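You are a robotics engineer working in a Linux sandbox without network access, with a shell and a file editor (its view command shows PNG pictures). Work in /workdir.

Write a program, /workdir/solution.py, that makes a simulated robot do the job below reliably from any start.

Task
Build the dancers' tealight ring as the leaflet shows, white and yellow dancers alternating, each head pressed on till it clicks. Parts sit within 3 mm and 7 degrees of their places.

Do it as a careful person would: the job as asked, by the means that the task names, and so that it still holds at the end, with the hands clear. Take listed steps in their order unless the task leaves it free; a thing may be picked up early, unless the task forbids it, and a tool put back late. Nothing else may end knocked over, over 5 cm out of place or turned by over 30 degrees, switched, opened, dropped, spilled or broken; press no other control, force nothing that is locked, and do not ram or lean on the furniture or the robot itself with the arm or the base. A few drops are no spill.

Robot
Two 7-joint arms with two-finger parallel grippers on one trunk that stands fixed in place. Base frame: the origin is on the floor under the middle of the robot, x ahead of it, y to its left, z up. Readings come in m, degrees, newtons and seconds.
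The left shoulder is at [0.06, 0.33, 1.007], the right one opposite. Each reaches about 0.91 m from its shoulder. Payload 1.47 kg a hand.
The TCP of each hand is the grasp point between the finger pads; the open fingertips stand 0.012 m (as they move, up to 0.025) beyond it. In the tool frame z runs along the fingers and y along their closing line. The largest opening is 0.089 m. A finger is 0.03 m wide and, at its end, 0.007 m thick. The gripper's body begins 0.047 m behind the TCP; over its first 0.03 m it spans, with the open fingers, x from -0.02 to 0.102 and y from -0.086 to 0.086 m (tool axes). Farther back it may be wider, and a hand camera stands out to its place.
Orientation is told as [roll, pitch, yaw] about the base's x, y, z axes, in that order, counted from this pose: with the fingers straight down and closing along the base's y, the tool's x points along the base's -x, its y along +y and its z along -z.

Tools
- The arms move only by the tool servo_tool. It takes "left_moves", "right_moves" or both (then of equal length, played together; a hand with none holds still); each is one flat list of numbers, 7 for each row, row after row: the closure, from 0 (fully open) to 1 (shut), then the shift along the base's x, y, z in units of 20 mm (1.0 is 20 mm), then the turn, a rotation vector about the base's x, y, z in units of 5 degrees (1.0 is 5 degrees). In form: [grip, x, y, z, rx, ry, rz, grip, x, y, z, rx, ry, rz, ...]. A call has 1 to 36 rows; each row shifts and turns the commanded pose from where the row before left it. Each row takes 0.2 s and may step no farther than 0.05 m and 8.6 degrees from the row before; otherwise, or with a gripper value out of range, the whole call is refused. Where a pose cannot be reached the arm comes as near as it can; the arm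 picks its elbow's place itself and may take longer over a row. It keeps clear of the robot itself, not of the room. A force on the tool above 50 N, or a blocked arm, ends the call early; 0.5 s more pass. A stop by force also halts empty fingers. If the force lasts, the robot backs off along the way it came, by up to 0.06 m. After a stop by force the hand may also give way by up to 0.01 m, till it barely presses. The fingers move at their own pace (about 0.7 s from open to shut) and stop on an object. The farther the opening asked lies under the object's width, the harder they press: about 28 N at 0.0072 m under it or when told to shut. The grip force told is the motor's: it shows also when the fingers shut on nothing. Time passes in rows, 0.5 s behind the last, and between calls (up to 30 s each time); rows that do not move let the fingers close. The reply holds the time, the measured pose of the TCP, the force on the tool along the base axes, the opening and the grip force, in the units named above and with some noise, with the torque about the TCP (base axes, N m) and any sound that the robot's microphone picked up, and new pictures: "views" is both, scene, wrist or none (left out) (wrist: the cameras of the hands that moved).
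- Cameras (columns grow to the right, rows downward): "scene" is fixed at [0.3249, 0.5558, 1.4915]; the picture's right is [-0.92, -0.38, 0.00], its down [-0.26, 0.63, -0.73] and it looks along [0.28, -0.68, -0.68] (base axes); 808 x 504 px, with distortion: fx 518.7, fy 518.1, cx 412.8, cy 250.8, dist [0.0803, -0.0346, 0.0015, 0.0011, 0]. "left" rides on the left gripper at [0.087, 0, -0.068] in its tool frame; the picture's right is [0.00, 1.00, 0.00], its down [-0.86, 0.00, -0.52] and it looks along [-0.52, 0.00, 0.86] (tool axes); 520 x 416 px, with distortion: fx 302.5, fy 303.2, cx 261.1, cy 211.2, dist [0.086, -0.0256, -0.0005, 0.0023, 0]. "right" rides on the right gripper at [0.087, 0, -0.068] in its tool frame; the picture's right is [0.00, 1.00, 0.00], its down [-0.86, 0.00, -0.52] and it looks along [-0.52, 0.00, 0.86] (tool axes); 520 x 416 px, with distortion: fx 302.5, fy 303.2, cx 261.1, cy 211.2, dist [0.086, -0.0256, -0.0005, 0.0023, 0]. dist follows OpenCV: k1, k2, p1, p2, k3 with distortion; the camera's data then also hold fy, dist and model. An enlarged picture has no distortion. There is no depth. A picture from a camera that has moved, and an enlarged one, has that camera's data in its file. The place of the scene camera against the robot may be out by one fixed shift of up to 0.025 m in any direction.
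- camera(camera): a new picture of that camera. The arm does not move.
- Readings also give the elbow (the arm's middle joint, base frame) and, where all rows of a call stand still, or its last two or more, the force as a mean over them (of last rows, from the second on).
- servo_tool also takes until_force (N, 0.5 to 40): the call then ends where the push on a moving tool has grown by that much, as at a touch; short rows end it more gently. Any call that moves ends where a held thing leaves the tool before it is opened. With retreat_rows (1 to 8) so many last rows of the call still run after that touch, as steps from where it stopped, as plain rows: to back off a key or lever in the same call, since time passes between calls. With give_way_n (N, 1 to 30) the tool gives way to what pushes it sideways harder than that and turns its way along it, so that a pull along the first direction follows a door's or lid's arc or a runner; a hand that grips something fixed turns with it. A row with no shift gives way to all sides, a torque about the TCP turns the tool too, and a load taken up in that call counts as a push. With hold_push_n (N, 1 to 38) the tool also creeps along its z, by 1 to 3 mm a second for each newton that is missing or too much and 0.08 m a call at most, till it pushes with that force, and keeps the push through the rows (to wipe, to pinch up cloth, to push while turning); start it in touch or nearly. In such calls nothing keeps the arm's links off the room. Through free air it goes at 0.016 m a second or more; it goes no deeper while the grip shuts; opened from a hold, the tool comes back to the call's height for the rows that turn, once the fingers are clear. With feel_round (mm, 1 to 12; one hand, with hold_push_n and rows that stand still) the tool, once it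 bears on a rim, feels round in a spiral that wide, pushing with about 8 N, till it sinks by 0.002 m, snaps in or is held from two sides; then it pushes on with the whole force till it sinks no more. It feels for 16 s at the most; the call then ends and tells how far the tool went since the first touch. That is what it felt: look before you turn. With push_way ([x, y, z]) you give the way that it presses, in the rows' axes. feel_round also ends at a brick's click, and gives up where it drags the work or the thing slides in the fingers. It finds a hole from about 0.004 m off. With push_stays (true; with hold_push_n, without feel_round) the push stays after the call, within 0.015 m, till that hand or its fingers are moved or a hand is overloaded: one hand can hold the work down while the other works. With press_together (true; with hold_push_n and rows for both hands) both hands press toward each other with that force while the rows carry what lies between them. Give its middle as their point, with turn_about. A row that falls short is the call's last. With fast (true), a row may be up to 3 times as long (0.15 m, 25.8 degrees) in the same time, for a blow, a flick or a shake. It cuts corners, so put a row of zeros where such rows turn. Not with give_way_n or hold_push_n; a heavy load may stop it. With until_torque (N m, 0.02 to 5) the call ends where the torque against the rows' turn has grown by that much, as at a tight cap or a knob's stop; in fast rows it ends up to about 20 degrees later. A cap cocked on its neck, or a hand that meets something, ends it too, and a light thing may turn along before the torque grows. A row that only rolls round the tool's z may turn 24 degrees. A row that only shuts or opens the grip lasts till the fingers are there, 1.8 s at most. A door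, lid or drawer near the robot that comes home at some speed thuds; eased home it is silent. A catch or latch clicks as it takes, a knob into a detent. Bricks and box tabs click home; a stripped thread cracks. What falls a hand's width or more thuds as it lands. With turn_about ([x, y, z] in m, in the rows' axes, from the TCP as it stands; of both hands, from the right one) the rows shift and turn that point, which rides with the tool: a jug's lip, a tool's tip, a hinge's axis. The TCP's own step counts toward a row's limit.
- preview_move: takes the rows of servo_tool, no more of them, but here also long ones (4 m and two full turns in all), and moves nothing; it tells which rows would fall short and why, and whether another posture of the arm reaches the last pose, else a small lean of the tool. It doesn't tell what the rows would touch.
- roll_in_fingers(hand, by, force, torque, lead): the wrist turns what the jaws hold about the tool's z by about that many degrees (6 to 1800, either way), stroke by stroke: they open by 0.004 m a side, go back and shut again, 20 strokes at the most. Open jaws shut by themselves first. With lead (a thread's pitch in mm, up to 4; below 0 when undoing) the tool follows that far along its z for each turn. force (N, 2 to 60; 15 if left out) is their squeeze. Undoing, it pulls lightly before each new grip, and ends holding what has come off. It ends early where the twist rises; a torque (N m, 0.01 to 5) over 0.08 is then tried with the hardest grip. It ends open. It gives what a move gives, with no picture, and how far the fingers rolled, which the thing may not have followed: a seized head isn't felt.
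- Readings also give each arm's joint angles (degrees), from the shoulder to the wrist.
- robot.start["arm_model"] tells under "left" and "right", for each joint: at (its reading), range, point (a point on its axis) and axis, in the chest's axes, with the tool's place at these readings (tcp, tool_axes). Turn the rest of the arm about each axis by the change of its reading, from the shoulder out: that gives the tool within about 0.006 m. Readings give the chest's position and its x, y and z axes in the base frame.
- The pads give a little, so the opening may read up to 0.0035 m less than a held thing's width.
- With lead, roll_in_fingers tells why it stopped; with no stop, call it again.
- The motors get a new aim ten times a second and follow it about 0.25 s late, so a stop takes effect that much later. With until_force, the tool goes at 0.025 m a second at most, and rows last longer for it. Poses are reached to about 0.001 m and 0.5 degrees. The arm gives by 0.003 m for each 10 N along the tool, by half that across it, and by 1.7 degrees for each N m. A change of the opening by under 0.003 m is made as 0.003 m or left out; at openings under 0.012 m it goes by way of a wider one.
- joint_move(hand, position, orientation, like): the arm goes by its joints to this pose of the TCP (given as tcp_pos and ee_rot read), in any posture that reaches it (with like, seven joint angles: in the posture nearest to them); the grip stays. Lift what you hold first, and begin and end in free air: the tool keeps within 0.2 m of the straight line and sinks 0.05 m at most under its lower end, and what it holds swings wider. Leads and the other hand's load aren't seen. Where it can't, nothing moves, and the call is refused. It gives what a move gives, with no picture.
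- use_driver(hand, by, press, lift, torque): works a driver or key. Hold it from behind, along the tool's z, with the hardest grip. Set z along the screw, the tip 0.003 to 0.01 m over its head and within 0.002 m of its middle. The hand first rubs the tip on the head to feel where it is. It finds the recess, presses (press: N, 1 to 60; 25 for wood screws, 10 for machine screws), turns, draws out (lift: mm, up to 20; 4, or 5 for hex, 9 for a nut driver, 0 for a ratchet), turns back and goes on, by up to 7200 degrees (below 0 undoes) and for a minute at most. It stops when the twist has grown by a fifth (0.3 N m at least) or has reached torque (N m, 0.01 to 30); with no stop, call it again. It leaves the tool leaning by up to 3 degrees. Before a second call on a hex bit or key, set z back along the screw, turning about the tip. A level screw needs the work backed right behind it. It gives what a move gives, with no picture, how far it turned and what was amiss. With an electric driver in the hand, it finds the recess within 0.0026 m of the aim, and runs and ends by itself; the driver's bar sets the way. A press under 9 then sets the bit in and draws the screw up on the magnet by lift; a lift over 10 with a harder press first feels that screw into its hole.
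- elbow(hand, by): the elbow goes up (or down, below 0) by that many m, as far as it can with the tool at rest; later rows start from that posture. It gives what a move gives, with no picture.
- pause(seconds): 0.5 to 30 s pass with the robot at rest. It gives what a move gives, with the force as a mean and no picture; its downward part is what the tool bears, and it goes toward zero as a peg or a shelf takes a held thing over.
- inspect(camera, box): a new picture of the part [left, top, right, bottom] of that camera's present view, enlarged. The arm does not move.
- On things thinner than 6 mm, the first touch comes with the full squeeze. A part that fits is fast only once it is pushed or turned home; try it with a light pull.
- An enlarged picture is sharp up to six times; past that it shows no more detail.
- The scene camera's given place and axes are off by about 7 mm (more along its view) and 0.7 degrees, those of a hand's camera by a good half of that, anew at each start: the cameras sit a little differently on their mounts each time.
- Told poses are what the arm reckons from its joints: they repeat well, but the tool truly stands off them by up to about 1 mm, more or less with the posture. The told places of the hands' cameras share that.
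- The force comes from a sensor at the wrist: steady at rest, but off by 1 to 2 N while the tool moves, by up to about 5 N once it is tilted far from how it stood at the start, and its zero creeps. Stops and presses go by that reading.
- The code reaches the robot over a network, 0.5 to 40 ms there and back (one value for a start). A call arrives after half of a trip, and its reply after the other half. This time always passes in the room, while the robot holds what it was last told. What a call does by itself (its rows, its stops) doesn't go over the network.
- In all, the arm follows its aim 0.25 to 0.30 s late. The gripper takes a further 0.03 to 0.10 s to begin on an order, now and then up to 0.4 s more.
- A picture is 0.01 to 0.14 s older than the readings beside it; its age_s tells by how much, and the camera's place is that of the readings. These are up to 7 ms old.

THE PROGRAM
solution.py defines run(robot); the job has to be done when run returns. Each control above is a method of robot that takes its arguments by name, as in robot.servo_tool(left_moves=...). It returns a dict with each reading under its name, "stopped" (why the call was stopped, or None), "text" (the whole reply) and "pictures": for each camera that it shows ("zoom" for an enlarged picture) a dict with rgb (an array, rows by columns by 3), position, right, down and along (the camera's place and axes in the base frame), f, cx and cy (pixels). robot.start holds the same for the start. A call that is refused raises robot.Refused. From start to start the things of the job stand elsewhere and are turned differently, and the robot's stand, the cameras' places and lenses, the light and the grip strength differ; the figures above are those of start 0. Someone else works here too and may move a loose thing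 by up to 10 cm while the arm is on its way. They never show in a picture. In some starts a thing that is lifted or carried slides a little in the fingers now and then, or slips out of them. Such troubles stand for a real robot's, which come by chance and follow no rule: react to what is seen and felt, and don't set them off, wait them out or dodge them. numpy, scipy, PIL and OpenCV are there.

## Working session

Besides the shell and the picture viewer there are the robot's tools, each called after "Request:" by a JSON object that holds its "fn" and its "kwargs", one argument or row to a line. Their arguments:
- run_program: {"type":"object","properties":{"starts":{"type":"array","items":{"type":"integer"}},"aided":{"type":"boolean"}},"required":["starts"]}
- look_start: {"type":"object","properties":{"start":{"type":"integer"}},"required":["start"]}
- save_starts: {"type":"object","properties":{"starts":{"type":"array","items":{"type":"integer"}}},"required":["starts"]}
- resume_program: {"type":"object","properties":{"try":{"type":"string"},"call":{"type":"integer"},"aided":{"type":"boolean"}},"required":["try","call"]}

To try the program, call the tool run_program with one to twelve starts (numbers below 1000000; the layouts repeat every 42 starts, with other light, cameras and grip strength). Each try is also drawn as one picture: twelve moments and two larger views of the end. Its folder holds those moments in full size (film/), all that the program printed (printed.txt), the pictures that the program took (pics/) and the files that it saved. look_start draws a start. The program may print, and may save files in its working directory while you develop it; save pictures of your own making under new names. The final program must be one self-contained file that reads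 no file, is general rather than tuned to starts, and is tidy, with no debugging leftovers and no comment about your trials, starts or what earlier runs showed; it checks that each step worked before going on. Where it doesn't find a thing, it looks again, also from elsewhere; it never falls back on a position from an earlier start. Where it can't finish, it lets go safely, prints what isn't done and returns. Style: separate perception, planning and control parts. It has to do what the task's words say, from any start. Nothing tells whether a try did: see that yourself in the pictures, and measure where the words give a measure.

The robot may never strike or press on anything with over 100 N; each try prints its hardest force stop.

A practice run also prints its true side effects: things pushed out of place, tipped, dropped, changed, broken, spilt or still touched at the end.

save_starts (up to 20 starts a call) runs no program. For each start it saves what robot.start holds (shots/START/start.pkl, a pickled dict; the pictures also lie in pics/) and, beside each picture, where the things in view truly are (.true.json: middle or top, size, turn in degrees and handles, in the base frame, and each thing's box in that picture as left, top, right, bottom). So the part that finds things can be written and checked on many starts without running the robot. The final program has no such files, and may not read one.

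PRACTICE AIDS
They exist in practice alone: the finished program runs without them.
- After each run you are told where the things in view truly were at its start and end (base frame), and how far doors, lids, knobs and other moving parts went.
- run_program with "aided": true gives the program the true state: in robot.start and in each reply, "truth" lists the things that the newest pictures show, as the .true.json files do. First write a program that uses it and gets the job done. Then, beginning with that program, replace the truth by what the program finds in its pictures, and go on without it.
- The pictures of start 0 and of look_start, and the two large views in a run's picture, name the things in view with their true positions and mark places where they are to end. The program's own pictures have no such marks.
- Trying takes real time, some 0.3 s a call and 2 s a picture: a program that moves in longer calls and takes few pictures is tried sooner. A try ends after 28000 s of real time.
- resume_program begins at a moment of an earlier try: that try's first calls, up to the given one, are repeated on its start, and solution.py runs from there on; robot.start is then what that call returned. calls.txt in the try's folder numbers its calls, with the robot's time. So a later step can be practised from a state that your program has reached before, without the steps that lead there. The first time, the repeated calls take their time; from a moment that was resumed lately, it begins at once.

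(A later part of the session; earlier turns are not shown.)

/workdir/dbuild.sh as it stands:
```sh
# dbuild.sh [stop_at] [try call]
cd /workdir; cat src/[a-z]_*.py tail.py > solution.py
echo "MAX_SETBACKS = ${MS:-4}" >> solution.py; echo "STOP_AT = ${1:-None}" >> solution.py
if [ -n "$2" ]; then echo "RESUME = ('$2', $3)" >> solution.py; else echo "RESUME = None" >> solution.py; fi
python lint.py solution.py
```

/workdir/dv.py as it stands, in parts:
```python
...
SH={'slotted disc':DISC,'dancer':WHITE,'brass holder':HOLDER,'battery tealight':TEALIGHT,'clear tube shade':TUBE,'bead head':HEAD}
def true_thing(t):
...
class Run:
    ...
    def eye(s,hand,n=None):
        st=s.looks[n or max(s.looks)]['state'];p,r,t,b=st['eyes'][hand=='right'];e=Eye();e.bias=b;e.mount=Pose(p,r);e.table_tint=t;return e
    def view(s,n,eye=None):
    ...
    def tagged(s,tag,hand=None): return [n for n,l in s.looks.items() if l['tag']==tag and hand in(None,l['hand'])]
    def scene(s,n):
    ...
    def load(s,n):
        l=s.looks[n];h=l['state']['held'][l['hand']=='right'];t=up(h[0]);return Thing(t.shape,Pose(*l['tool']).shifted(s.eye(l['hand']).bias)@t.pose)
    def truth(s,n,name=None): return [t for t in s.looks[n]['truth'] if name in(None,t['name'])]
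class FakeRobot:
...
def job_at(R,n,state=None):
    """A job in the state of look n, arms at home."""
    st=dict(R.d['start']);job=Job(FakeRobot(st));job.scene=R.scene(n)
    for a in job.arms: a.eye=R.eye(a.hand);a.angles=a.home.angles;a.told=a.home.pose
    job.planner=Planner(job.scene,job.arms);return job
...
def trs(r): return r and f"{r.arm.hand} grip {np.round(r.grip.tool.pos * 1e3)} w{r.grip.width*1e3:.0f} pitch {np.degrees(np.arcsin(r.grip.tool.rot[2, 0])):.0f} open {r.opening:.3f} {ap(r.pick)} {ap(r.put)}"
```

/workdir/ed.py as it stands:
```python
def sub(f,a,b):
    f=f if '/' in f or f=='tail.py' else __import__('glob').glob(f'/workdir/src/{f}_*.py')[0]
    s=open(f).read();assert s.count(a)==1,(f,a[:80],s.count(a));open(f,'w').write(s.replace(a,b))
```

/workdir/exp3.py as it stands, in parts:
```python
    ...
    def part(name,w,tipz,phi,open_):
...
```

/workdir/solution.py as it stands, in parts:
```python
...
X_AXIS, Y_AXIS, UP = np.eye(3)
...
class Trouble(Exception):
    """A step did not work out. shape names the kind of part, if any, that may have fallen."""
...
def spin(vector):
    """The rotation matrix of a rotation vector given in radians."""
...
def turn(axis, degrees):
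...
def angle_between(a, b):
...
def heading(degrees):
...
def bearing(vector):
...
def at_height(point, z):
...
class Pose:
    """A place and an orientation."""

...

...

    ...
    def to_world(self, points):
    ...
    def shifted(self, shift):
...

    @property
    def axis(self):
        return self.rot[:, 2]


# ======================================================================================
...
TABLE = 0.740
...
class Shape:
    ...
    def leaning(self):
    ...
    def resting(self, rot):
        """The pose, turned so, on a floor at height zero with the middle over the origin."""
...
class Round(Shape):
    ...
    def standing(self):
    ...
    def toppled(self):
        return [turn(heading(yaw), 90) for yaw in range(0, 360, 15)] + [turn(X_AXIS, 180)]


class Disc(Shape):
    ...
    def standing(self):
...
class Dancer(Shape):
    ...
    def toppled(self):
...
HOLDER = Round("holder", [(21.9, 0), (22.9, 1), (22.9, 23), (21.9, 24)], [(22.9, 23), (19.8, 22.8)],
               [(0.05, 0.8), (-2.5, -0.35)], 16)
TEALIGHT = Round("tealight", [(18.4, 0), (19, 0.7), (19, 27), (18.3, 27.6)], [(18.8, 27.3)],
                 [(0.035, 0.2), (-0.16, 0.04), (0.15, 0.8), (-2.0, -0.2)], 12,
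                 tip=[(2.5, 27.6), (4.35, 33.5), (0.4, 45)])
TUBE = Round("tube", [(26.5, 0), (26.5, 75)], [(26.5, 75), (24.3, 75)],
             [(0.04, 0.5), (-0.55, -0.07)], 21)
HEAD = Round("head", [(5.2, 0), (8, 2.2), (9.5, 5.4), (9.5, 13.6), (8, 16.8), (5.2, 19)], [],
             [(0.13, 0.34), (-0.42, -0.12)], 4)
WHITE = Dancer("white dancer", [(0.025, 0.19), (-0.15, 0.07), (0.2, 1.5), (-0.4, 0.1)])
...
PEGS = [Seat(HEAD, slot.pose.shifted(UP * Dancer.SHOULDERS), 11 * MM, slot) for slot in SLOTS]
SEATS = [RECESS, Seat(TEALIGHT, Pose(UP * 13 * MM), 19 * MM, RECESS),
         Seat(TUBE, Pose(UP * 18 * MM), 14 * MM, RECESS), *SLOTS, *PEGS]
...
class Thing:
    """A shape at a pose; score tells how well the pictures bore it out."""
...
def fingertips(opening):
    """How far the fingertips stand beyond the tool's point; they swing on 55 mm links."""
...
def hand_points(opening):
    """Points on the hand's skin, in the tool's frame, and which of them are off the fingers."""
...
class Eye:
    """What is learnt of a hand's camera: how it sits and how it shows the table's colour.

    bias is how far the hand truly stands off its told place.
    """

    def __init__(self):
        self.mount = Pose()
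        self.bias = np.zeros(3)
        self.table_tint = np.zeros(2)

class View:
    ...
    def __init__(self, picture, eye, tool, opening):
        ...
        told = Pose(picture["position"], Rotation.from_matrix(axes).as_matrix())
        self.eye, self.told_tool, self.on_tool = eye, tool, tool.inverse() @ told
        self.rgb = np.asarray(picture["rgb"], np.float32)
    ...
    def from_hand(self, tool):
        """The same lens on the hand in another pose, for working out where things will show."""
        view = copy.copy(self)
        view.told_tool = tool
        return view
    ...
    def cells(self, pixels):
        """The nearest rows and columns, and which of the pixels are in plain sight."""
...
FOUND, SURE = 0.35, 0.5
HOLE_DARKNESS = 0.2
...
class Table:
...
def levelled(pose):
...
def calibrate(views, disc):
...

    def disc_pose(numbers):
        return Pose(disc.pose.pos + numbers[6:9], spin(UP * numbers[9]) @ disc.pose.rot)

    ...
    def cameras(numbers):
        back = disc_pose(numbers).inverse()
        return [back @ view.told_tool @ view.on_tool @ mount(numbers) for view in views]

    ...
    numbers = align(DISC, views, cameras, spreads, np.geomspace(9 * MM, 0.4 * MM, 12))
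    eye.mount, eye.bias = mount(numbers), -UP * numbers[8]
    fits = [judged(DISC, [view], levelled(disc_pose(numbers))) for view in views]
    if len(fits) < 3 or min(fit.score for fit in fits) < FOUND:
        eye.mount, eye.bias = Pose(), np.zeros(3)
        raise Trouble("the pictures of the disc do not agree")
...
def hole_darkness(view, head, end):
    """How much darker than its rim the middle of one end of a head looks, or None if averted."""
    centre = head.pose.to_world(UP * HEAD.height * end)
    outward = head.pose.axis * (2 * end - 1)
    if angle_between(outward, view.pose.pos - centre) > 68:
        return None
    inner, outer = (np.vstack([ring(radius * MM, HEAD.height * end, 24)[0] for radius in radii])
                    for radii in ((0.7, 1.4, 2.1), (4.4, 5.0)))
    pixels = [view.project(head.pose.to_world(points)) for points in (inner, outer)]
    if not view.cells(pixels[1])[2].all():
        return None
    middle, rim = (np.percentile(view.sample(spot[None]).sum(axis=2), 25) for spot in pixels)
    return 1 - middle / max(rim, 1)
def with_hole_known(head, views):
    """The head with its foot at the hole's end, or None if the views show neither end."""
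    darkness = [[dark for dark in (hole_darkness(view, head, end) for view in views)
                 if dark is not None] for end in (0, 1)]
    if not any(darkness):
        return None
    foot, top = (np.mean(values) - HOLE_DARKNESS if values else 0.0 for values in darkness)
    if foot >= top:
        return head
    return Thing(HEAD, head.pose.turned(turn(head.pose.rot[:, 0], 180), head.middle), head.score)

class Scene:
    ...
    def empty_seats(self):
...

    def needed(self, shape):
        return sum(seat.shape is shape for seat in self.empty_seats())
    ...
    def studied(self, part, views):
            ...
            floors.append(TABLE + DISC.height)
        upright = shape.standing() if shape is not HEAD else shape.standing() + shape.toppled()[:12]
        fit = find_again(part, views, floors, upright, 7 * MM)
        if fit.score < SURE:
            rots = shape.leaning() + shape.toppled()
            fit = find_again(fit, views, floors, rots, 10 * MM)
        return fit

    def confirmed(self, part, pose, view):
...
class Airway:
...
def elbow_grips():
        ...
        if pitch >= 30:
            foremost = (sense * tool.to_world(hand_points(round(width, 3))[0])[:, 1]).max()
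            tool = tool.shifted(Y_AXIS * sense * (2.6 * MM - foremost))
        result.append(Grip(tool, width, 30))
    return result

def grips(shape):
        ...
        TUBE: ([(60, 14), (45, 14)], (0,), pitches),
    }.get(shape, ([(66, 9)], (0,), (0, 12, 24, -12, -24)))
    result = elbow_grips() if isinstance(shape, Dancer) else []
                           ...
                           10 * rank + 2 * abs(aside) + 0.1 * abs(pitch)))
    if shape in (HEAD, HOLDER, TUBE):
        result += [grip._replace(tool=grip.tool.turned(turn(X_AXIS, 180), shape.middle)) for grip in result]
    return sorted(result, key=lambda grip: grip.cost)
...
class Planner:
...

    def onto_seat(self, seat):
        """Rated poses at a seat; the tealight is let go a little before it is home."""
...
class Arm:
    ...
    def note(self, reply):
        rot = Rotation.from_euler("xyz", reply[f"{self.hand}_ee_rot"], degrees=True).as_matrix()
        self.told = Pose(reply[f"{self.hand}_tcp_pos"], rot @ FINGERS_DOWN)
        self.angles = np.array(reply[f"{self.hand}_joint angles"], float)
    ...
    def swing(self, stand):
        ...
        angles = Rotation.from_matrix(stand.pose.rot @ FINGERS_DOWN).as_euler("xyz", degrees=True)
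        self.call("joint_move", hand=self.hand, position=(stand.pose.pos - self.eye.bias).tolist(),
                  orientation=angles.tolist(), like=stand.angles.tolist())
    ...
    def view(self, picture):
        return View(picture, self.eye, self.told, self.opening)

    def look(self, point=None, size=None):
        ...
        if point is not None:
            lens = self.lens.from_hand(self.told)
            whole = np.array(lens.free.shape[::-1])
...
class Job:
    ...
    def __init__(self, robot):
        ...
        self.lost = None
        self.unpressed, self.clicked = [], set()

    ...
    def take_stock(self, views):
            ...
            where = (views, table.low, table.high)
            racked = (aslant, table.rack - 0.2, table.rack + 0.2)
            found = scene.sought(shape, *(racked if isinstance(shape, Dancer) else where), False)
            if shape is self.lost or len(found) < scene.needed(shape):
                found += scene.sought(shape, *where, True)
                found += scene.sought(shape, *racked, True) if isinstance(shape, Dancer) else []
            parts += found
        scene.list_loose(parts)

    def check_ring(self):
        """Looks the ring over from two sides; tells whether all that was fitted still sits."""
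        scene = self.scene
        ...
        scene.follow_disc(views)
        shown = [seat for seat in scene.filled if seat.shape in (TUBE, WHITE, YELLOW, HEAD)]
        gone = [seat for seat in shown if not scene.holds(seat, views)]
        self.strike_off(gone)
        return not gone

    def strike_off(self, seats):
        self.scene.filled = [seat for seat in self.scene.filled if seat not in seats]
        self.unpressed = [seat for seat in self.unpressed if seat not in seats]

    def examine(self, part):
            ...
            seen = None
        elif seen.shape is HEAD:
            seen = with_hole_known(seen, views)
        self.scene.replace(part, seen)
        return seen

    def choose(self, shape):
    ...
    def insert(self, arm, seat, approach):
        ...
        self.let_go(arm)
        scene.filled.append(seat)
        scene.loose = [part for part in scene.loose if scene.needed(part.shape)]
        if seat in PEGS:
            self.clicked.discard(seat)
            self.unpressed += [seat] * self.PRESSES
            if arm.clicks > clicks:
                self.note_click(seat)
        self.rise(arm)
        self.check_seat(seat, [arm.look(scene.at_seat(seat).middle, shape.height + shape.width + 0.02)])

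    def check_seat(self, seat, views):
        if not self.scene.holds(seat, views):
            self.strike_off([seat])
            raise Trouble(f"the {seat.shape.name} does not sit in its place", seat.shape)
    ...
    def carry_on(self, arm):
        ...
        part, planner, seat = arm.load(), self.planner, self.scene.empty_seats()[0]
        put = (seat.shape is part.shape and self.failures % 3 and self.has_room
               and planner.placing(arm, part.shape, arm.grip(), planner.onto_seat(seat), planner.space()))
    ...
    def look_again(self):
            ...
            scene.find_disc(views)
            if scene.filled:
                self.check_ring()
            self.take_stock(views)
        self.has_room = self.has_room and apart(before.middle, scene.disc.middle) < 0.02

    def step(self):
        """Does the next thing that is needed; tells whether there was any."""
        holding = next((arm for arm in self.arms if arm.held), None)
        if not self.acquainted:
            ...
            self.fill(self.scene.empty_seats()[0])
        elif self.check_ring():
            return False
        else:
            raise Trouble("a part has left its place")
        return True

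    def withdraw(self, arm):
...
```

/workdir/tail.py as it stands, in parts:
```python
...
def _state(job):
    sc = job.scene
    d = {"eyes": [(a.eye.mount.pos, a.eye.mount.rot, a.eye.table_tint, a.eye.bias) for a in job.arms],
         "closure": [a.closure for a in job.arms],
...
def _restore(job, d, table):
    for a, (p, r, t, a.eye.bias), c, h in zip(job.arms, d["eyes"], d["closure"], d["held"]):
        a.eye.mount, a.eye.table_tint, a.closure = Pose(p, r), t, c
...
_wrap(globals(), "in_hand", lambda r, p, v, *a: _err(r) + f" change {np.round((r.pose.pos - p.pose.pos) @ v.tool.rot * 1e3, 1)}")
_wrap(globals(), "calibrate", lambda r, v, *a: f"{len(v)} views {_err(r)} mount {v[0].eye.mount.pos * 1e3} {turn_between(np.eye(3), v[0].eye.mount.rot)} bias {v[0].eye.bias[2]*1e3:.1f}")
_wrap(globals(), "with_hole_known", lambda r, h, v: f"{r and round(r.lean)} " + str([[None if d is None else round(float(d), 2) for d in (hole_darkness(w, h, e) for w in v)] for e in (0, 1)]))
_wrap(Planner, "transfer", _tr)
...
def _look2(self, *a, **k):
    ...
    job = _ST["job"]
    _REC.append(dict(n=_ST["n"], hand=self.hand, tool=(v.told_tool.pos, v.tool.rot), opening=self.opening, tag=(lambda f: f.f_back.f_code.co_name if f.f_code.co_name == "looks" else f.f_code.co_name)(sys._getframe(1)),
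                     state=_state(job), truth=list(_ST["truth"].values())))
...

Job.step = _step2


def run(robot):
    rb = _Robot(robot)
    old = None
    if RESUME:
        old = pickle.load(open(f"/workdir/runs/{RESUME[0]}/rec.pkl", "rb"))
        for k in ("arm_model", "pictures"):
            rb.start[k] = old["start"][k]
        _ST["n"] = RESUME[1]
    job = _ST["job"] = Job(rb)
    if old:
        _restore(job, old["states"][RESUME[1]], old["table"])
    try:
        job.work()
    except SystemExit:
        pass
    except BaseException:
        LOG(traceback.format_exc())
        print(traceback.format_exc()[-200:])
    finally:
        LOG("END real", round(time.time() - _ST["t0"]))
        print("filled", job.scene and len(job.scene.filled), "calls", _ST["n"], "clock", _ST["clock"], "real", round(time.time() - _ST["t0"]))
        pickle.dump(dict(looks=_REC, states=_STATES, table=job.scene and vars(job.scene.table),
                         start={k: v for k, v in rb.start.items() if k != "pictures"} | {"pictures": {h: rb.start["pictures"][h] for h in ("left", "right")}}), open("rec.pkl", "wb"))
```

View /workdir/pics/a.png

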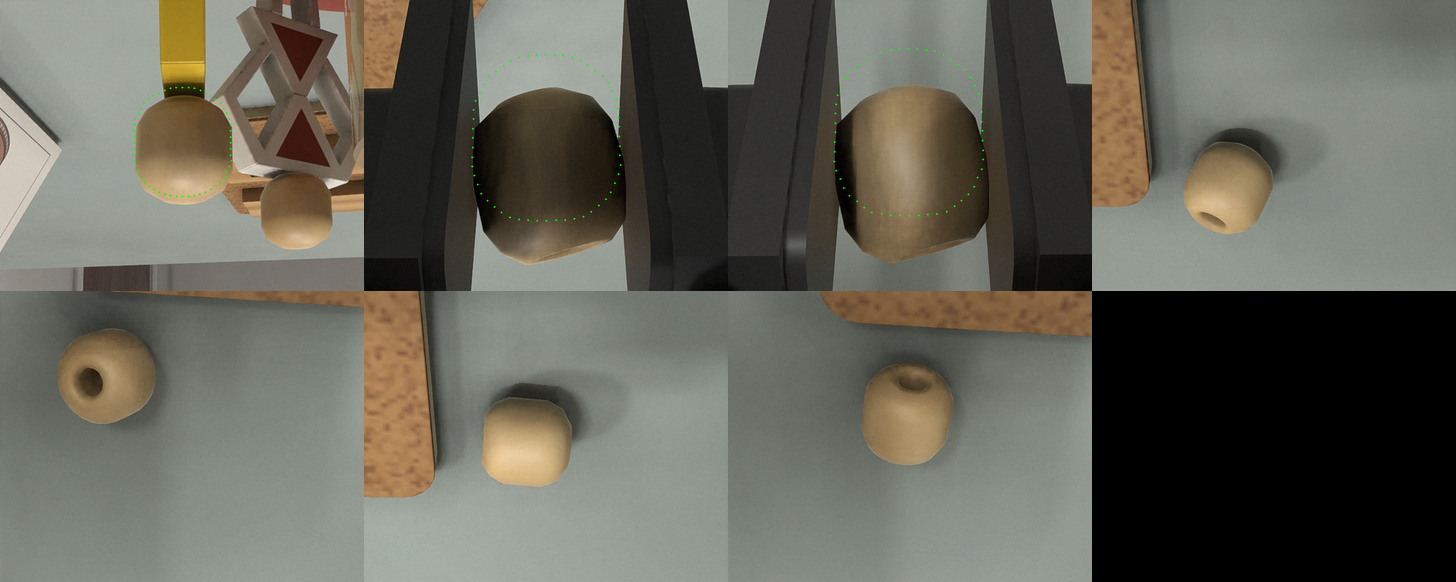

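```bash
cd /workdir && cat > e1.py <<'EOF'
from ed import sub
sub('c', '''        match = (field[rows, columns] * (normals[:, 0] - 1j * normals[:, 1]) ** 2).real
        total += (match * seen).mean(axis=1)
        weight += seen.mean(axis=1)
''', '''        found, wanted = field[rows, columns], (normals[:, 0] - 1j * normals[:, 1]) ** 2
        usual = (wanted * seen).sum(axis=1) / np.maximum(seen.sum(axis=1), 1)
        total += (found * (wanted - usual[:, None]) * seen).real.mean(axis=1)
        weight += seen.mean(axis=1) * (1 - np.abs(usual) ** 2)
''')
sub('c', '''    1 is a perfect match and 0 is chance; slack is how far off an edge may lie.
''', '''    1 is a perfect match and 0 is chance, as are lines that all run one way. slack is how far
    off an edge may lie.
''')
sub('b', '''        ahead = unit(eye - self.middle)
        body = self.middle + ring(self.spot_radius, 0, 8)[0] @ swing_onto(UP, ahead).T
        if self.tip is None or eye[2] < self.height:
            return [body]
        return [body, ring(MM, self.height + 7 * MM, 4)[0]]
''', '''        ahead = unit(eye - self.middle)
        if self.tip is not None and ahead[2] > 0.4:
            return [ring(self.spot_radius, self.height, 8)[0], ring(MM, self.height + 7 * MM, 4)[0]]
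        return [self.middle + ring(self.spot_radius, 0, 8)[0] @ swing_onto(UP, ahead).T]
''')
sub('c', '''def align(shape, views, cameras, spreads, reaches):''', '''def align(shape, views, cameras, spreads, reaches, start=0.0):''')
sub('c', '''    state = np.zeros(len(loose))
''', '''    state = (start * np.ones(len(spreads)))[spreads > 0] / spreads[spreads > 0]
''')
sub('d', '''    spreads = [4 * MM, 4 * MM, 7 * MM, 0.01, 0.01, 0.01, 0.01, 0.01, 1.5 * MM, 0.05]
    numbers = align(DISC, views, cameras, spreads, np.geomspace(9 * MM, 0.4 * MM, 12))
''', '''    def misfit(numbers):
        shown = [view.pixels(camera.to_local(DISC.middle))
                 for view, camera in zip(views, cameras(numbers))]
        return np.append(np.subtract(shown, middles) / 2, numbers / spreads)

    shifts = level_grid((-0.05, -0.05), (0.05, 0.05), 2.5 * MM).reshape(-1, 3)
    middles = [view.project(disc.middle + shifts[agreement(DISC, [view], disc.pose, shifts, 2 * MM).argmax()])
               for view in views]
    spreads = np.array([4 * MM, 4 * MM, 7 * MM, 0.01, 0.01, 0.01, 0.02, 0.02, BZ * MM, 0.05])
    rough = least_squares(misfit, np.zeros(len(spreads)), x_scale=spreads, loss="soft_l1").x
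    numbers = align(DISC, views, cameras, spreads, np.geomspace(5 * MM, 0.4 * MM, 10), rough)
''')
sub('d','HOLE_DARKNESS = 0.2','HOLE_DARKNESS = 0.15\nBZ = 1.5')
sub('a', '''from scipy.spatial''', '''from scipy.optimize import least_squares
from scipy.spatial''')
sub('e', '''        return (firm.score > max(0.8 * FOUND, free.score - 0.2)
                and apart(firm.middle, self.at_seat(seat).middle) < 2.5 * MM)
''', '''        off = min(apart(fit.middle, self.at_seat(seat).middle) for fit in (firm, free))
        return firm.score > max(least, free.score - 0.2) and off < 2.5 * MM
''')
sub('e', '''    def holds(self, seat, views):''', '''    def holds(self, seat, views, least=0.8 * FOUND):''')
EOF
python e1.py; cat > reg.py <<'EOF'
from dv import *
import dv
def true_list(s): 
    return [t for t in truth(s) if t['name'] in SH]
def views_of(R,tag,eyes,first,count): return [R.view(n,eyes[R.looks[n]['hand']]) for n in R.tagged(tag)[first:first+count]]
def know(name,stock=True):
    R=Run(name);eyes={'left':Eye(),'right':Eye()};V=views_of(R,'survey',eyes,0,6)
    for e in eyes.values(): learn_table_tint([v for v in V if v.eye is e])
    sc=Scene(V);sc.find_disc(V);out=f'{name} disc {sc.disc.score:.2f} leaf {sc.leaflet.score:.2f}'
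    for k in (0,6):
        C=views_of(R,'get_to_know',eyes,k,6)
        if C[0].eye is eyes['right'] and k: break
        sc.disc=calibrate(C,sc.disc);out+=f' | {sc.disc.score:.2f} m {np.round(C[0].eye.mount.pos*1e3,1)} b {C[0].eye.bias[2]*1e3:.1f}'
    sc.table=Table(V)
    return R,eyes,V,sc,out
def stock(name):
    R,eyes,V,sc,out=know(name);A=views_of(R,'take_stock',eyes,0,3);t0=time.time()
    job=Job(FakeRobot(R.d['start']));job.scene=sc;job.planner=Planner(sc,job.arms);job.looks=lambda *a:A
    job.take_stock(V)
    T=[t for t in true_list(int(name.split('start')[1])) if t['name']!='slotted disc'];good={};bad=[]
    for p in sc.loose:
        q=min(T,key=lambda t:apart(t['centre'],p.middle))
        if apart(q['centre'],p.middle)<.008 and (SH[q['name']] is p.shape or q['name']=='dancer' and p.shape is YELLOW): good.setdefault(p.shape.name,[]).append(p.score)
        else: bad.append(f'{p.shape.name[:5]}:{p.score:.2f}')
    print(name,sum(map(len,good.values())),' '.join(f'{k[:4]}:{min(v):.2f}' for k,v in sorted(good.items())),'FALSE',*bad,f'{time.time()-t0:.0f}s',flush=True)
if __name__=='__main__':
    for name in sys.argv[2:]:
        name=os.path.basename(name)
        if sys.argv[1]=='know': print(know(name)[-1],flush=True)
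        else: stock(name)
EOF
python reg.py know runs/016_start{2,12,4,17}; ls runs/016_* -d | grep -v start2 | xargs -P2 -n1 python reg.py stock
```

```text
016_start2 disc 0.56 leaf 0.83 | 0.91 m [-0.7  6.6 -4.1] b 1.2
016_start12 disc 0.58 leaf 0.88 | 0.91 m [-0.7 -1.6 -5.6] b 3.6 | 0.91 m [ 1.1 -1.3 -1.4] b 0.4
016_start4 disc 0.75 leaf 0.84 | 0.90 m [ 2.  -1.9  3.5] b 3.4 | 0.91 m [ 0.5  1.5 -7.4] b -0.0
016_start17 disc 0.62 leaf 0.91 | 0.91 m [-1.9 -1.6 -6.2] b 0.9 | 0.90 m [ 3.7 -2.4  0.9] b 2.8
016_start0 15 head:0.67 hold:0.91 teal:0.86 tube:0.84 whit:0.52 yell:0.52 FALSE 6s
016_start1 15 head:0.66 hold:0.90 teal:0.86 tube:0.76 whit:0.52 yell:0.50 FALSE head:0.38 head:0.37 head:0.37 7s
016_start12 15 head:0.63 hold:0.90 teal:0.87 tube:0.82 whit:0.52 yell:0.52 FALSE head:0.36 6s
016_start17 15 head:0.63 hold:0.91 teal:0.89 tube:0.81 whit:0.48 yell:0.48 FALSE white:0.44 head:0.40 head:0.37 7s
016_start3 15 head:0.63 hold:0.90 teal:0.90 tube:0.78 whit:0.48 yell:0.50 FALSE head:0.40 6s
016_start4 15 head:0.50 hold:0.83 teal:0.80 tube:0.82 whit:0.48 yell:0.49 FALSE head:0.43 7s
016_start5 15 head:0.66 hold:0.87 teal:0.88 tube:0.84 whit:0.48 yell:0.51 FALSE head:0.39 7s
016_start6 15 head:0.59 hold:0.87 teal:0.88 tube:0.81 whit:0.52 yell:0.52 FALSE head:0.40 head:0.38 7s
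016_start7 15 head:0.69 hold:0.90 teal:0.87 tube:0.89 whit:0.50 yell:0.47 FALSE head:0.41 head:0.38 head:0.37 7s
016_start8 15 head:0.58 hold:0.90 teal:0.89 tube:0.79 whit:0.52 yell:0.52 FALSE head:0.43 8s
016_start9 15 head:0.59 hold:0.89 teal:0.88 tube:0.83 whit:0.50 yell:0.53 FALSE 7s
```

```bash
cd /workdir && cat > t9.py <<'EOF'
from reg import *
import reg
for bz in (1.5,.3,.05):
  dv.BZ=bz;E={};ms=[]
  for s in (0,1,3,4,5,6,7,8,9,12,17):
    R,eyes,V,sc,out=know(f'016_start{s}');ms+=[[*(e.mount.pos*1e3),e.bias[2]*1e3] for e in eyes.values()]
    ns=R.tagged('examine')
    for a,b in zip(ns[::2],ns[1::2]):
        W=[R.view(n,eyes[R.looks[n]['hand']]) for n in (a,b)]
        c=W[0].pose.pos;best=None
        T=[t for t in R.truth(b) if t['name'] in SH and t['tilt']<2 and t['name']!='slotted disc']
        if not T: continue
        t=min(T,key=lambda t:sum(np.linalg.norm(w.project(np.array(t['centre']))-[260,208]) for w in W))
        th=true_thing(t);fit=refined(th.shape,W,th.pose,3*MM,3)
        fit.score=agreement(th.shape,W,fit.pose,NO_SHIFT,.5*MM)[0]
        if fit.score>.5: E.setdefault(th.shape.name,[]).append((fit.pose.pos-th.pose.pos)*1e3)
  print('BZ',bz,'mount mean',np.mean(ms,0),'sd',np.std(ms,0))
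  for k,v in E.items(): print('  ',k,len(v),np.mean(v,0).round(2),np.std(v,0).round(2),np.abs(v).max(0).round(1))
EOF
python t9.py
```

```text
BZ 1.5 mount mean [ 0.1617 -0.3781 -0.7415  1.0604] sd [1.9541 1.8085 5.0172 1.126 ]
   holder 14 [-0.01  0.26  0.4 ] [0.68 0.6  0.51] [1.3 1.7 1.5]
   tealight 10 [-0.09  0.2   0.59] [0.96 0.6  0.64] [2.  1.7 1.1]
   tube 6 [-0.2   0.39  0.19] [0.63 0.3  0.42] [1.2 0.8 0.9]
   white dancer 36 [-0.09  0.5   0.67] [0.65 0.46 0.61] [1.6 1.6 2.2]
   head 23 [-0.11  0.22  0.46] [0.66 0.41 0.26] [1.2 1.5 0.9]
BZ 0.3 mount mean [ 0.1549 -0.0759 -1.0695  0.6927] sd [1.9445 1.8227 5.0142 0.68  ]
   holder 14 [-0.01  0.21  0.11] [0.66 0.59 0.61] [1.3 1.5 1.2]
   tealight 10 [-0.08  0.21  0.28] [0.96 0.63 0.54] [2.  1.8 1.2]
   tube 6 [-0.36  0.47  0.08] [0.58 0.45 0.57] [1.3 1.3 0.8]
   white dancer 36 [-0.08  0.5   0.56] [0.62 0.45 0.54] [1.3 1.6 1.7]
   head 23 [-0.13  0.22  0.11] [0.66 0.41 0.35] [1.2 1.5 0.7]
BZ 0.05 mount mean [ 0.1696  0.3436 -1.6395  0.0474] sd [1.9417 2.0201 5.1349 0.0417]
   holder 14 [-0.04  0.19 -0.4 ] [0.61 0.72 0.65] [1.2 1.5 1.5]
   tealight 10 [-0.08  0.23 -0.2 ] [0.94 0.67 0.55] [2.  1.9 1.6]
   tube 6 [-0.39  0.5  -0.36] [0.59 0.55 0.55] [1.4 1.6 1.2]
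   white dancer 36 [-0.06  0.49  0.34] [0.58 0.47 0.52] [1.2 1.6 1.3]
   head 23 [-0.15  0.22 -0.47] [0.66 0.41 0.49] [1.2 1.5 1.3]
```

```bash
cd /workdir && for s in 1 3; do grep -v "look " runs/016_start$s/log.txt | grep -B4 "!!!! .*slipped" | cut -c1-200 | sed 's/  */ /g'; done; grep -A12 "!!!! .*slipped" runs/016_start1/log.txt | tail -3 | cut -c1-150; grep -h "studied holder" runs/016_start1/log.txt | cut -c1-170; grep -h in_hand runs/016*/log.txt | awk '{ if (match($0,/change \[.*\]/)) {s=substr($0,RSTART+8,RLENGTH-9); n=split(s,a," "); if (a[1]^2+a[2]^2+a[3]^2>4) print}}' | sed 's/  */ /g' | cut -c1-190
```

```text
[ 63 105.9] . joint l -> [0.4926 0.0182 0.8961] F [-0.3 0.2 -0.7] w 0.0456 
[ 64 105.9] in_hand holder [0.4929 0.0177 0.8726] lean 0.3 yaw 137.0 sc 0.81 | err [-0.1 -0.3 -0.4] tilt 0 yaw 37.0 change [0.8 0.2 0.5] (0.1s)
[ 64 105.9] follow_disc disc [0.4923 0.0174 0.749 ] lean 0.0 yaw 17.0 sc 0.87 | err [ 0.3 -0.6 0. ] tilt 0 yaw -73.0 (0.0s)
[ 65 107.4] . servo l 5r g1.00 d[ -0.8 -0.5 -108.2] -> [0.4915 0.0171 0.8147] F [0. 0. 0.5] w 0.0 stopped in row 4 (left hand): the held thing left the tool; the comman 
[ 65 107.4] !!!! TROUBLE the holder slipped out of the fingers @ fill/insert/move/line/rows/call
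[180 238.6] . servo l 5r g1.00 d[ 0. 0. 18.8] -> [0.576 0.2375 0.8453] F [ 0.1 -0.3 0.1] w 0.0081 
[181 240.2] . servo l 5r g1.00 d[ 0. 0. 120.2] -> [0.5756 0.2376 0.9412] F [ 0.6 -0.3 0. ] w 0.0081 
[182 240.2] in_hand white dancer [0.576 0.2368 0.904 ] lean 0.2 yaw 88.1 sc 0.70 | err [-0. -0.2 1. ] tilt 0 yaw -92.0 change [ 0.7 -0.3 0.2] (0.1s)
[183 242.4] . joint l -> [0.58 0.1656 0.9421] F [-0.3 -1. -0.1] w 0.0 stopped (left hand): the held thing left the tool; the commanded pose thud
[183 242.4] !!!! TROUBLE the white dancer slipped out of the fingers @ fill/insert/travel/fly/swing/call
[ 74  117.9]     look survey
[ 75  119.9]     . joint r   -> [ 0.6806 -0.3241  1.1154] F [-0.4 -0.3  0.5] w 0.0887  
[ 76  119.9]     look survey
[ 51   92.7] studied holder [0.3451 0.0398 0.7522] lean 0.5 yaw -1.9 sc 0.93 | err [ 0.1 -0.2  0.2] tilt 0 yaw 33.0 (0.2s)
[ 91  161.2] studied holder [0.4924 0.0181 0.7606] lean 0.8 yaw 0.2 sc 0.94 | err [0.4 0.1 0.6] tilt 0 yaw 39.0 (0.3s)
[139 196.1] in_hand tube [0.5954 0.033 0.8936] lean 0.3 yaw -143.4 sc 0.83 | err [-0.6 1. -1.4] tilt 1 yaw -12.0 change [ 1.1 -0.2 3.8] (0.1s)
[194 267.0] in_hand white dancer [0.5583 0.0842 0.8987] lean 0.4 yaw -144.4 sc 0.69 | err [-0.7 0.2 0.7] tilt 0 yaw 35.0 change [-0.7 -0.5 6. ] (0.1s)
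[340 439.0] in_hand head [0.4835 0.0044 0.8769] lean 0.2 yaw -144.6 sc 0.73 | err [-0.5 -0.6 0.9] tilt 4 yaw -21.0 change [-1.9 -0. -0.7] (0.0s)
[489 656.5] in_hand head [ 0.4743 -0.2438 0.8511] lean 90.0 yaw 134.9 sc 0.53 | err [ 0.3 -4.8 -20.9] tilt 88 yaw 14.0 change [-16.1 0.1 9.5] (0.1s)
[158 218.4] in_hand white dancer [0.6587 0.0404 0.8966] lean 0.3 yaw 108.4 sc 0.75 | err [-0.3 0.4 -0.4] tilt 1 yaw 108.0 change [-0.5 -0. 7.6] (0.1s)
```

```bash
cd /workdir && cat > e1.py <<'EOF'
from ed import sub
# no bias
sub('c', '''    """What is learnt of a hand's camera: how it sits and how it shows the table's colour.

    bias is how far the hand truly stands off its told place.
    """
''', '''    """What is learnt of a hand's camera: how it sits and how it shows the table's colour."""
''')
sub('c', "        self.bias = np.zeros(3)\n", "")
sub('c', "self.eye, self.told_tool, self.on_tool", "self.eye, self.tool, self.on_tool")
sub('c', '''    @property
    def tool(self):
        return self.told_tool.shifted(self.eye.bias)

''', '')
sub('c', "view.told_tool = tool", "view.tool = tool")
sub('d', "view.told_tool @", "view.tool @")
sub('d', "Pose(disc.pose.pos + numbers[6:9], spin(UP * numbers[9]) @ disc.pose.rot)", "Pose(disc.pose.pos + at_height(numbers[6:8], 0), spin(UP * numbers[8]) @ disc.pose.rot)")
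sub('d', "0.02, 0.02, BZ * MM, 0.05]", "0.02, 0.02, 0.05]")
sub('d', "\nBZ = 1.5", "")
sub('d', "eye.mount, eye.bias = mount(numbers), -UP * numbers[8]", "eye.mount = mount(numbers)")
sub('d', "levelled(disc_pose(numbers))", "disc_pose(numbers)")
sub('d', "eye.mount, eye.bias = Pose(), np.zeros(3)", "eye.mount = Pose()")
sub('g', "self.told = Pose(", "self.pose = Pose(")
sub('g', '''    @property
    def pose(self):
        return self.told.shifted(self.eye.bias)

''', '')
sub('g', "position=(stand.pose.pos - self.eye.bias).tolist()", "position=stand.pose.pos.tolist()")
sub('g', "self.eye, self.told, self.opening", "self.eye, self.pose, self.opening")
sub('g', "from_hand(self.told)", "from_hand(self.pose)")
sub('tail.py', "a.eye.table_tint, a.eye.bias) for", "a.eye.table_tint, 0) for")
sub('tail.py', "(p, r, t, a.eye.bias)", "(p, r, t, _)")
sub('tail.py', " bias {v[0].eye.bias[2]*1e3:.1f}", "")
sub('tail.py', "v.told_tool.pos", "v.tool.pos")
sub('./dv.py', "e.bias=b;", "")
sub('./dv.py', ".shifted(s.eye(l['hand']).bias)", "")
sub('./dv.py', "a.told=a.home.pose", "a.pose=a.home.pose")
sub('./reg.py', " b {C[0].eye.bias[2]*1e3:.1f}", "")
# hole
sub('d', '''    if angle_between(outward, view.pose.pos - centre) > 68:
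        return None
''', '')
sub('d', '''    outward = head.pose.axis * (2 * end - 1)
''', '')
sub('d', '''    centre = head.pose.to_world(UP * HEAD.height * end)
''', '')
sub('d', '''    """How much darker than its rim the middle of one end of a head looks, or None if averted."""''', '''    """How much darker than its rim the middle of one end of a head looks."""''')
sub('d', '''    if not view.cells(pixels[1])[2].all():
        return None
''', '')
sub('d', '''    darkness = [[dark for dark in (hole_darkness(view, head, end) for view in views)
                 if dark is not None] for end in (0, 1)]
    if not any(darkness):
        return None
    foot, top = (np.mean(values) - HOLE_DARKNESS if values else 0.0 for values in darkness)
    if foot >= top:
        return head
''', '''    signs = [0.0, 0.0]
    for end, outward in enumerate((-head.pose.axis, head.pose.axis)):
        slants = [angle_between(outward, view.pose.pos - head.middle) for view in views]
        if min(slants) < 65:
            signs[end] = hole_darkness(views[np.argmin(slants)], head, end) - HOLE_DARKNESS
    if not any(signs):
        return None
    if signs[0] > signs[1]:
        return head
''')
sub('tail.py', '''[[None if d is None else round(float(d), 2) for d in (hole_darkness(w, h, e) for w in v)] for e in (0, 1)]''', '''[[(round(a), round(float(hole_darkness(w, h, e)), 2)) for w in v for a in [angle_between(h.pose.axis * (2 * e - 1), w.pose.pos - h.middle)] if a < 70] for e in (0, 1)]''')
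sub('f', '''    def onto_seat(self, seat):''', '''    def end_lookouts(self, head):
        """An arm and a stand for each end of a lying head that can be seen squarely."""
        result = []
        for outward in (head.pose.axis, -head.pose.axis):
            sides = bearing(outward) + np.array([0, 20, -20])
            choices = ((arm, stand) for slant in (55, 42) for arm in self.arms_for(head.middle)
                       for stand in self.lookouts(arm, head, sides, 0.23, slant).values())
            result += itertools.islice(choices, 1)
        return result

    def onto_seat(self, seat):''')
sub('h', '''        elif seen.shape is HEAD:
            seen = with_hole_known(seen, views)
''', '''        elif seen.shape is HEAD:
            for arm, stand in self.planner.end_lookouts(seen) if abs(seen.lean - 90) < 45 else ():
                views += self.looks(arm, [stand], seen.middle, 0.06)
            seen = with_hole_known(seen, views)
''')
# ring check
sub('h', '''        shown = [seat for seat in scene.filled if seat.shape in (TUBE, WHITE, YELLOW, HEAD)]
        gone = [seat for seat in shown if not scene.holds(seat, views)]
        self.strike_off(gone)
        return not gone

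    def strike_off(self, seats):
        self.scene.filled = [seat for seat in self.scene.filled if seat not in seats]
        self.unpressed = [seat for seat in self.unpressed if seat not in seats]
''', '''        for seat in SEATS:
            if seat not in scene.filled:
                if seat.base in (None, *scene.filled) and scene.holds(seat, views, SURE):
                    self.tick_off(seat)
            elif not scene.is_shaded(seat) and not scene.holds(seat, views):
                self.strike_off(seat)

    def tick_off(self, seat):
        self.scene.filled.append(seat)
        if seat in PEGS and seat not in self.clicked:
            self.unpressed += [seat] * self.PRESSES

    def strike_off(self, seat):
        self.scene.filled.remove(seat)
        self.unpressed = [other for other in self.unpressed if other is not seat]
        self.doubted.add(seat)
''')
sub('h', '''"""Looks the ring over from two sides; tells whether all that was fitted still sits."""''', '''"""Looks the ring over from two sides and notes which parts sit in their places."""''')
sub('h', "self.unpressed, self.clicked = [], set()", "self.unpressed, self.clicked, self.doubted = [], set(), set()")
sub('h', '''        scene.filled.append(seat)
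        scene.loose = [part for part in scene.loose if scene.needed(part.shape)]
        if seat in PEGS:
            self.clicked.discard(seat)
            self.unpressed += [seat] * self.PRESSES
            if arm.clicks > clicks:
                self.note_click(seat)
''', '''        self.clicked.discard(seat)
        self.tick_off(seat)
        if arm.clicks > clicks:
            self.note_click(seat)
        scene.loose = [part for part in scene.loose if scene.needed(part.shape)]
''')
sub('h', "self.strike_off([seat])", "self.strike_off(seat)")
sub('h', '''            if scene.filled:
                self.check_ring()
            self.take_stock(views)
''', '''            self.check_ring()
            self.take_stock(views)
            scene.loose += [Thing(seat.shape, scene.at_seat(seat).pose, 1.0)
                            for seat in scene.empty_seats() if seat in self.doubted]
            self.doubted.clear()
''')
sub('h', '''        elif self.check_ring():
            return False
        else:
            raise Trouble("a part has left its place")
        return True
''', '''        else:
            self.check_ring()
            if self.scene.empty_seats():
                raise Trouble("a part has left its place")
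            return False
        return True
''')
sub('e', '''    def needed(self, shape):''', '''    def is_shaded(self, seat):
        """Whether the tube stands round a seat."""
        return seat.shape in (HOLDER, TEALIGHT) and not self.needed(TUBE)

    def needed(self, shape):''')
sub('h', "self.failures % 3 and", "self.failures % 2 and")
# studied
sub('e', '''        upright = shape.standing() if shape is not HEAD else shape.standing() + shape.toppled()[:12]
        fit = find_again(part, views, floors, upright, 7 * MM)
        if fit.score < SURE:
            rots = shape.leaning() + shape.toppled()
            fit = find_again(fit, views, floors, rots, 10 * MM)
        return fit
''', '''        fit = find_again(part, views, floors, shape.standing(), 7 * MM)
        if fit.score < (0.6 if isinstance(shape, Dancer) else 0.78) or fit.lean > 8 or shape is HEAD:
            rots = shape.toppled() + (shape.leaning() if shape is not HEAD else [])
            other = find_again(part, views, floors, rots, 10 * MM)
            fit = max(fit, other, key=lambda thing: thing.score + 0.04 * (thing.lean < 20))
        return fit
''')
sub('b', '''        return [turn(heading(yaw), 90) for yaw in range(0, 360, 15)] + [turn(X_AXIS, 180)]
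''', '''        lying = [turn(heading(yaw), 90) for yaw in range(0, 360, 15)]
        if self.tip is None:
            return lying + [turn(X_AXIS, 180)]
        return lying + [turn(heading(yaw), 137) for yaw in range(0, 360, 15)]
''')
# grips
sub('f', '''            foremost = (sense * tool.to_world(hand_points(round(width, 3))[0])[:, 1]).max()
            tool = tool.shifted(Y_AXIS * sense * (2.6 * MM - foremost))
        result.append(Grip(tool, width, 30))
''', '''            points, bulky = hand_points(round(width, 3))
            toward = np.sign(tool.axis[1])
            foremost = (toward * tool.to_world(points[~bulky])[:, 1]).max()
            tool = tool.shifted(Y_AXIS * toward * (2.4 * MM - foremost))
        result.append(Grip(tool, width, 30 + 0.3 * abs(pitch - 60) * (pitch >= 30)))
''')
sub('f', "(0, 12, 24, -12, -24)))", "(0, 12, 24, 45, -12, -24, -45)))")
sub('f', "    if shape in (HEAD, HOLDER, TUBE):\n", "    if isinstance(shape, Round):\n")
sub('h', '''            racked = (aslant, table.rack - 0.2, table.rack + 0.2)
            found = scene.sought(shape, *(racked if isinstance(shape, Dancer) else where), False)
            if shape is self.lost or len(found) < scene.needed(shape):
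                found += scene.sought(shape, *where, True)
                found += scene.sought(shape, *racked, True) if isinstance(shape, Dancer) else []
''', '''            racked = (aslant, table.rack - 0.2, table.rack + 0.2)
            found = scene.sought(shape, *(racked if isinstance(shape, Dancer) else where), False)
            if shape is self.lost or len(found) < scene.needed(shape):
                found += scene.sought(shape, *where, True)
                if isinstance(shape, Dancer):
                    found += scene.sought(shape, *racked, True) + scene.sought(shape, *where, False)
''')
sub('tail.py', '''Job.step = _step2
''', '''Job.step = _step2
_insert = Job.insert
_DICE = {}


def _insert2(self, arm, seat, approach):
    k = SEATS.index(seat)
    if "rng" not in _DICE:
        _DICE["rng"] = np.random.default_rng(int(abs(self.arms[0].robot.start["left_tcp_pos"][0]) * 1e4) + SEED)
        _DICE["todo"] = {int(_DICE["rng"].choice(g)) for g in DROPS}
    if k in _DICE["todo"]:
        _DICE["todo"].discard(k)
        rng = _DICE["rng"]
        self.travel(arm, Stand(arm.pose, arm.angles))
        f = rng.uniform(0.05, 0.95)
        angles = arm.angles + f * (approach.hover.angles - arm.angles)
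        pose = arm.kinematics.chain(angles)[0].shifted(UP * 0.01)
        pose = Pose(pose.pos, turn(heading(rng.uniform(0, 360)), rng.uniform(0, TILT)) @ pose.rot)
        arm.swing(Stand(pose, angles))
        LOG("DEV DROP", seat.shape.name, "at", round(f, 2), arm.load().middle)
        arm.open_to(arm.opening + 0.012)
        raise Trouble(f"DEV dropped {seat.shape.name}", seat.shape)
    return _insert(self, arm, seat, approach)


Job.insert = _insert2
''')
EOF
python e1.py; sed -i 's|^python lint.py|echo "DROPS, SEED, TILT = ${DROPS:-[]}, ${SEED:-0}, ${TILT:-15}" >> solution.py\npython lint.py|' dbuild.sh; bash dbuild.sh; cat > t9.py <<'EOF'
from dv import *
for g in elbow_grips():
    p=g.tool.to_world(hand_points(.052)[0]);b=hand_points(.052)[1]
    print(np.round(g.tool.axis,2),np.round(g.tool.rot[:,0],2),'elbow on pad',np.round(g.tool.to_local([0,0,.0586])*1e3,1),'tip',round(fingertips(.052)*1e3,1),'y range',np.round(p[~b,1].min()*1e3,1),np.round(p[~b,1].max()*1e3,1),np.round(p[b,1].min()*1e3,1),np.round(p[b,1].max()*1e3,1),g.cost)
R=Run('016_start6');n=R.tagged('examine')[8];job=job_at(R,n);sc=job.scene;print(len(sc.filled))
for xy,yaw in (((.42,.05),20),((.45,.1),130),((.62,.12),-70),((.5,.42),180)):
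    t=Thing(WHITE,WHITE.resting(turn(UP,yaw)@turn(X_AXIS,90)).shifted((*xy,TABLE)),.7);sc.loose.append(t);t0=time.time()
    print(trs(job.planner.transfer(t,job.planner.onto_seat(sc.empty_seats()[0]))),round(time.time()-t0,1))
    print('   ',trs(job.planner.transfer(t,job.planner.onto_free_spots(t,[sc.disc.middle])[0])),round(time.time()-t0,1));sc.loose.pop()
EOF
python t9.py
```

```text
[ 0.  0. -1.] [-0.  1.  0.] elbow on pad [ 0.   0.  14.8] tip 22.3 y range -16.0 16.0 -60.0 106.0 30.0
[ 0.  0. -1.] [-0.  1.  0.] elbow on pad [ 0.   0.  14.8] tip 22.3 y range -16.0 16.0 -60.0 106.0 30.0
[-0.    0.26 -0.97] [-0.    0.97  0.26] elbow on pad [ 1.6 -0.  15. ] tip 22.3 y range -26.7 15.1 -94.4 82.0 30.0
[ 0.   -0.26 -0.97] [-0.    0.97 -0.26] elbow on pad [-1.6  0.  15. ] tip 22.3 y range -15.1 26.7 -32.9 135.0 30.0
[-0.    0.5  -0.87] [-0.    0.87  0.5 ] elbow on pad [12.5 -0.  20.6] tip 22.3 y range -46.3 2.4 -133.1 41.7 39.0
[ 0.   -0.5  -0.87] [-0.    0.87 -0.5 ] elbow on pad [-12.5   0.   20.6] tip 22.3 y range -2.4 46.3 7.1 174.1 39.0
[-0.    0.64 -0.77] [-0.    0.77  0.64] elbow on pad [12.2 -0.  20.1] tip 22.3 y range -49.1 2.4 -145.4 21.7 36.0
[ 0.   -0.64 -0.77] [-0.    0.77 -0.64] elbow on pad [-12.2   0.   20.1] tip 22.3 y range -2.4 49.1 21.4 187.6 36.0
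[-0.    0.77 -0.64] [-0.    0.64  0.77] elbow on pad [11.9 -0.  19.6] tip 22.3 y range -50.3 2.4 -157.5 1.0 33.0
[ 0.   -0.77 -0.64] [-0.    0.64 -0.77] elbow on pad [-11.9   0.   19.6] tip 22.3 y range -2.4 50.3 25.9 195.4 33.0
[-0.    0.87 -0.5 ] [-0.    0.5   0.87] elbow on pad [12.2 -0.  19.4] tip 22.3 y range -50.6 2.4 -168.3 -20.1 30.0
[ 0.   -0.87 -0.5 ] [-0.    0.5  -0.87] elbow on pad [-12.2   0.   19.4] tip 22.3 y range -2.4 50.6 30.2 197.8 30.0
[-0.    0.97 -0.26] [-0.    0.26  0.97] elbow on pad [12.7 -0.  19.6] tip 22.3 y range -48.3 2.4 -175.2 -35.2 34.5
[ 0.   -0.97 -0.26] [-0.    0.26 -0.97] elbow on pad [-12.7   0.   19.6] tip 22.3 y range -2.4 48.3 35.2 190.4 34.5
[-0.  1. -0.] [-0.  0.  1.] elbow on pad [ 0.  -0.  19.9] tip 22.3 y range -42.6 2.4 -169.9 -37.6 39.0
[ 0. -1. -0.] [-0.  0. -1.] elbow on pad [-0.   0.  19.9] tip 22.3 y range -2.4 42.6 37.6 169.9 39.0
4
None 0.1
    None 0.3
None 0.0
    None 0.2
None 0.0
    None 0.2
left grip [-0. 21. 70.] w52 pitch -30 open 0.072 [[0.5   0.447 0.765] tilt 60 cam -90 c39 lean 90 z 0.7440] [[0.473 0.024 0.818] tilt 30 cam 125 c34 lean 0 z 0.7480] 0.1
    left grip [  0. -23.  58.] w52 pitch 60 open 0.072 [[0.5   0.434 0.767] tilt 30 cam 90 c20 lean 90 z 0.7440] [[0.487 0.438 0.798] tilt 60 cam -60 c38 lean 0 z 0.7400] 0.3
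```

```bash
cd /workdir && cat > t9.py <<'EOF'
from dv import *
R=Run('016_start6');n=R.tagged('examine')[8];job=job_at(R,n);sc=job.scene;print([(t.shape.name,np.round(t.middle,2)) for t in sc.things()])
for xy,yaw in (((.42,.05),20),((.45,.1),130),((.62,.12),-70)):
    t=Thing(WHITE,WHITE.resting(turn(UP,yaw)@turn(X_AXIS,90)).shifted((*xy,TABLE)),.7);sp=job.planner.space()
    print([(round(angle_between((p@g.tool).axis,-UP)),sp.room(p@g.tool,.062),sp.room(p@g.tool,.052)) for g in elbow_grips() for p in alike_poses(WHITE,t.pose) if angle_between((p@g.tool).axis,-UP)<68])
EOF
python t9.py
```

```text
[('leaflet', array([ 0.72, -0.02,  0.87])), ('disc', array([ 0.52, -0.04,  0.75])), ('holder', array([ 0.52, -0.04,  0.76])), ('tealight', array([ 0.52, -0.04,  0.77])), ('tube', array([ 0.52, -0.04,  0.8 ])), ('white dancer', array([ 0.58, -0.04,  0.79])), ('head', array([ 0.36, -0.35,  0.75])), ('head', array([ 0.63, -0.39,  0.75])), ('head', array([ 0.34, -0.02,  0.75])), ('head', array([ 0.48, -0.27,  0.76])), ('head', array([ 0.36, -0.15,  0.74])), ('head', array([ 0.4 , -0.24,  0.76])), ('white dancer', array([0.3 , 0.31, 0.78])), ('white dancer', array([0.3 , 0.16, 0.79])), ('yellow dancer', array([0.41, 0.19, 0.79])), ('yellow dancer', array([0.48, 0.28, 0.79])), ('white dancer', array([0.48, 0.19, 0.79])), ('yellow dancer', array([0.55, 0.19, 0.79])), ('white dancer', array([0.55, 0.28, 0.79])), ('head', array([0.38, 0.32, 0.75]))]
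[(60, -1, -1), (60, -1, -1), (50, -1, -1), (50, -1, -1), (40, -1, -1), (40, -1, -1), (30, -1, -1), (30, 0, 0), (15, -1, -1), (15, 2, 2), (0, -1, -1), (0, 2, 2)]
[(60, -1, -1), (60, -1, -1), (50, -1, -1), (50, -1, -1), (40, -1, -1), (40, -1, -1), (30, -1, -1), (30, -1, -1), (15, -1, -1), (15, -1, -1), (0, -1, -1), (0, -1, -1)]
[(60, -1, -1), (60, -1, -1), (50, -1, -1), (50, -1, -1), (40, -1, -1), (40, -1, -1), (30, -1, -1), (30, -1, -1), (15, -1, -1), (15, -1, -1), (0, -1, 0), (0, -1, 0)]
```

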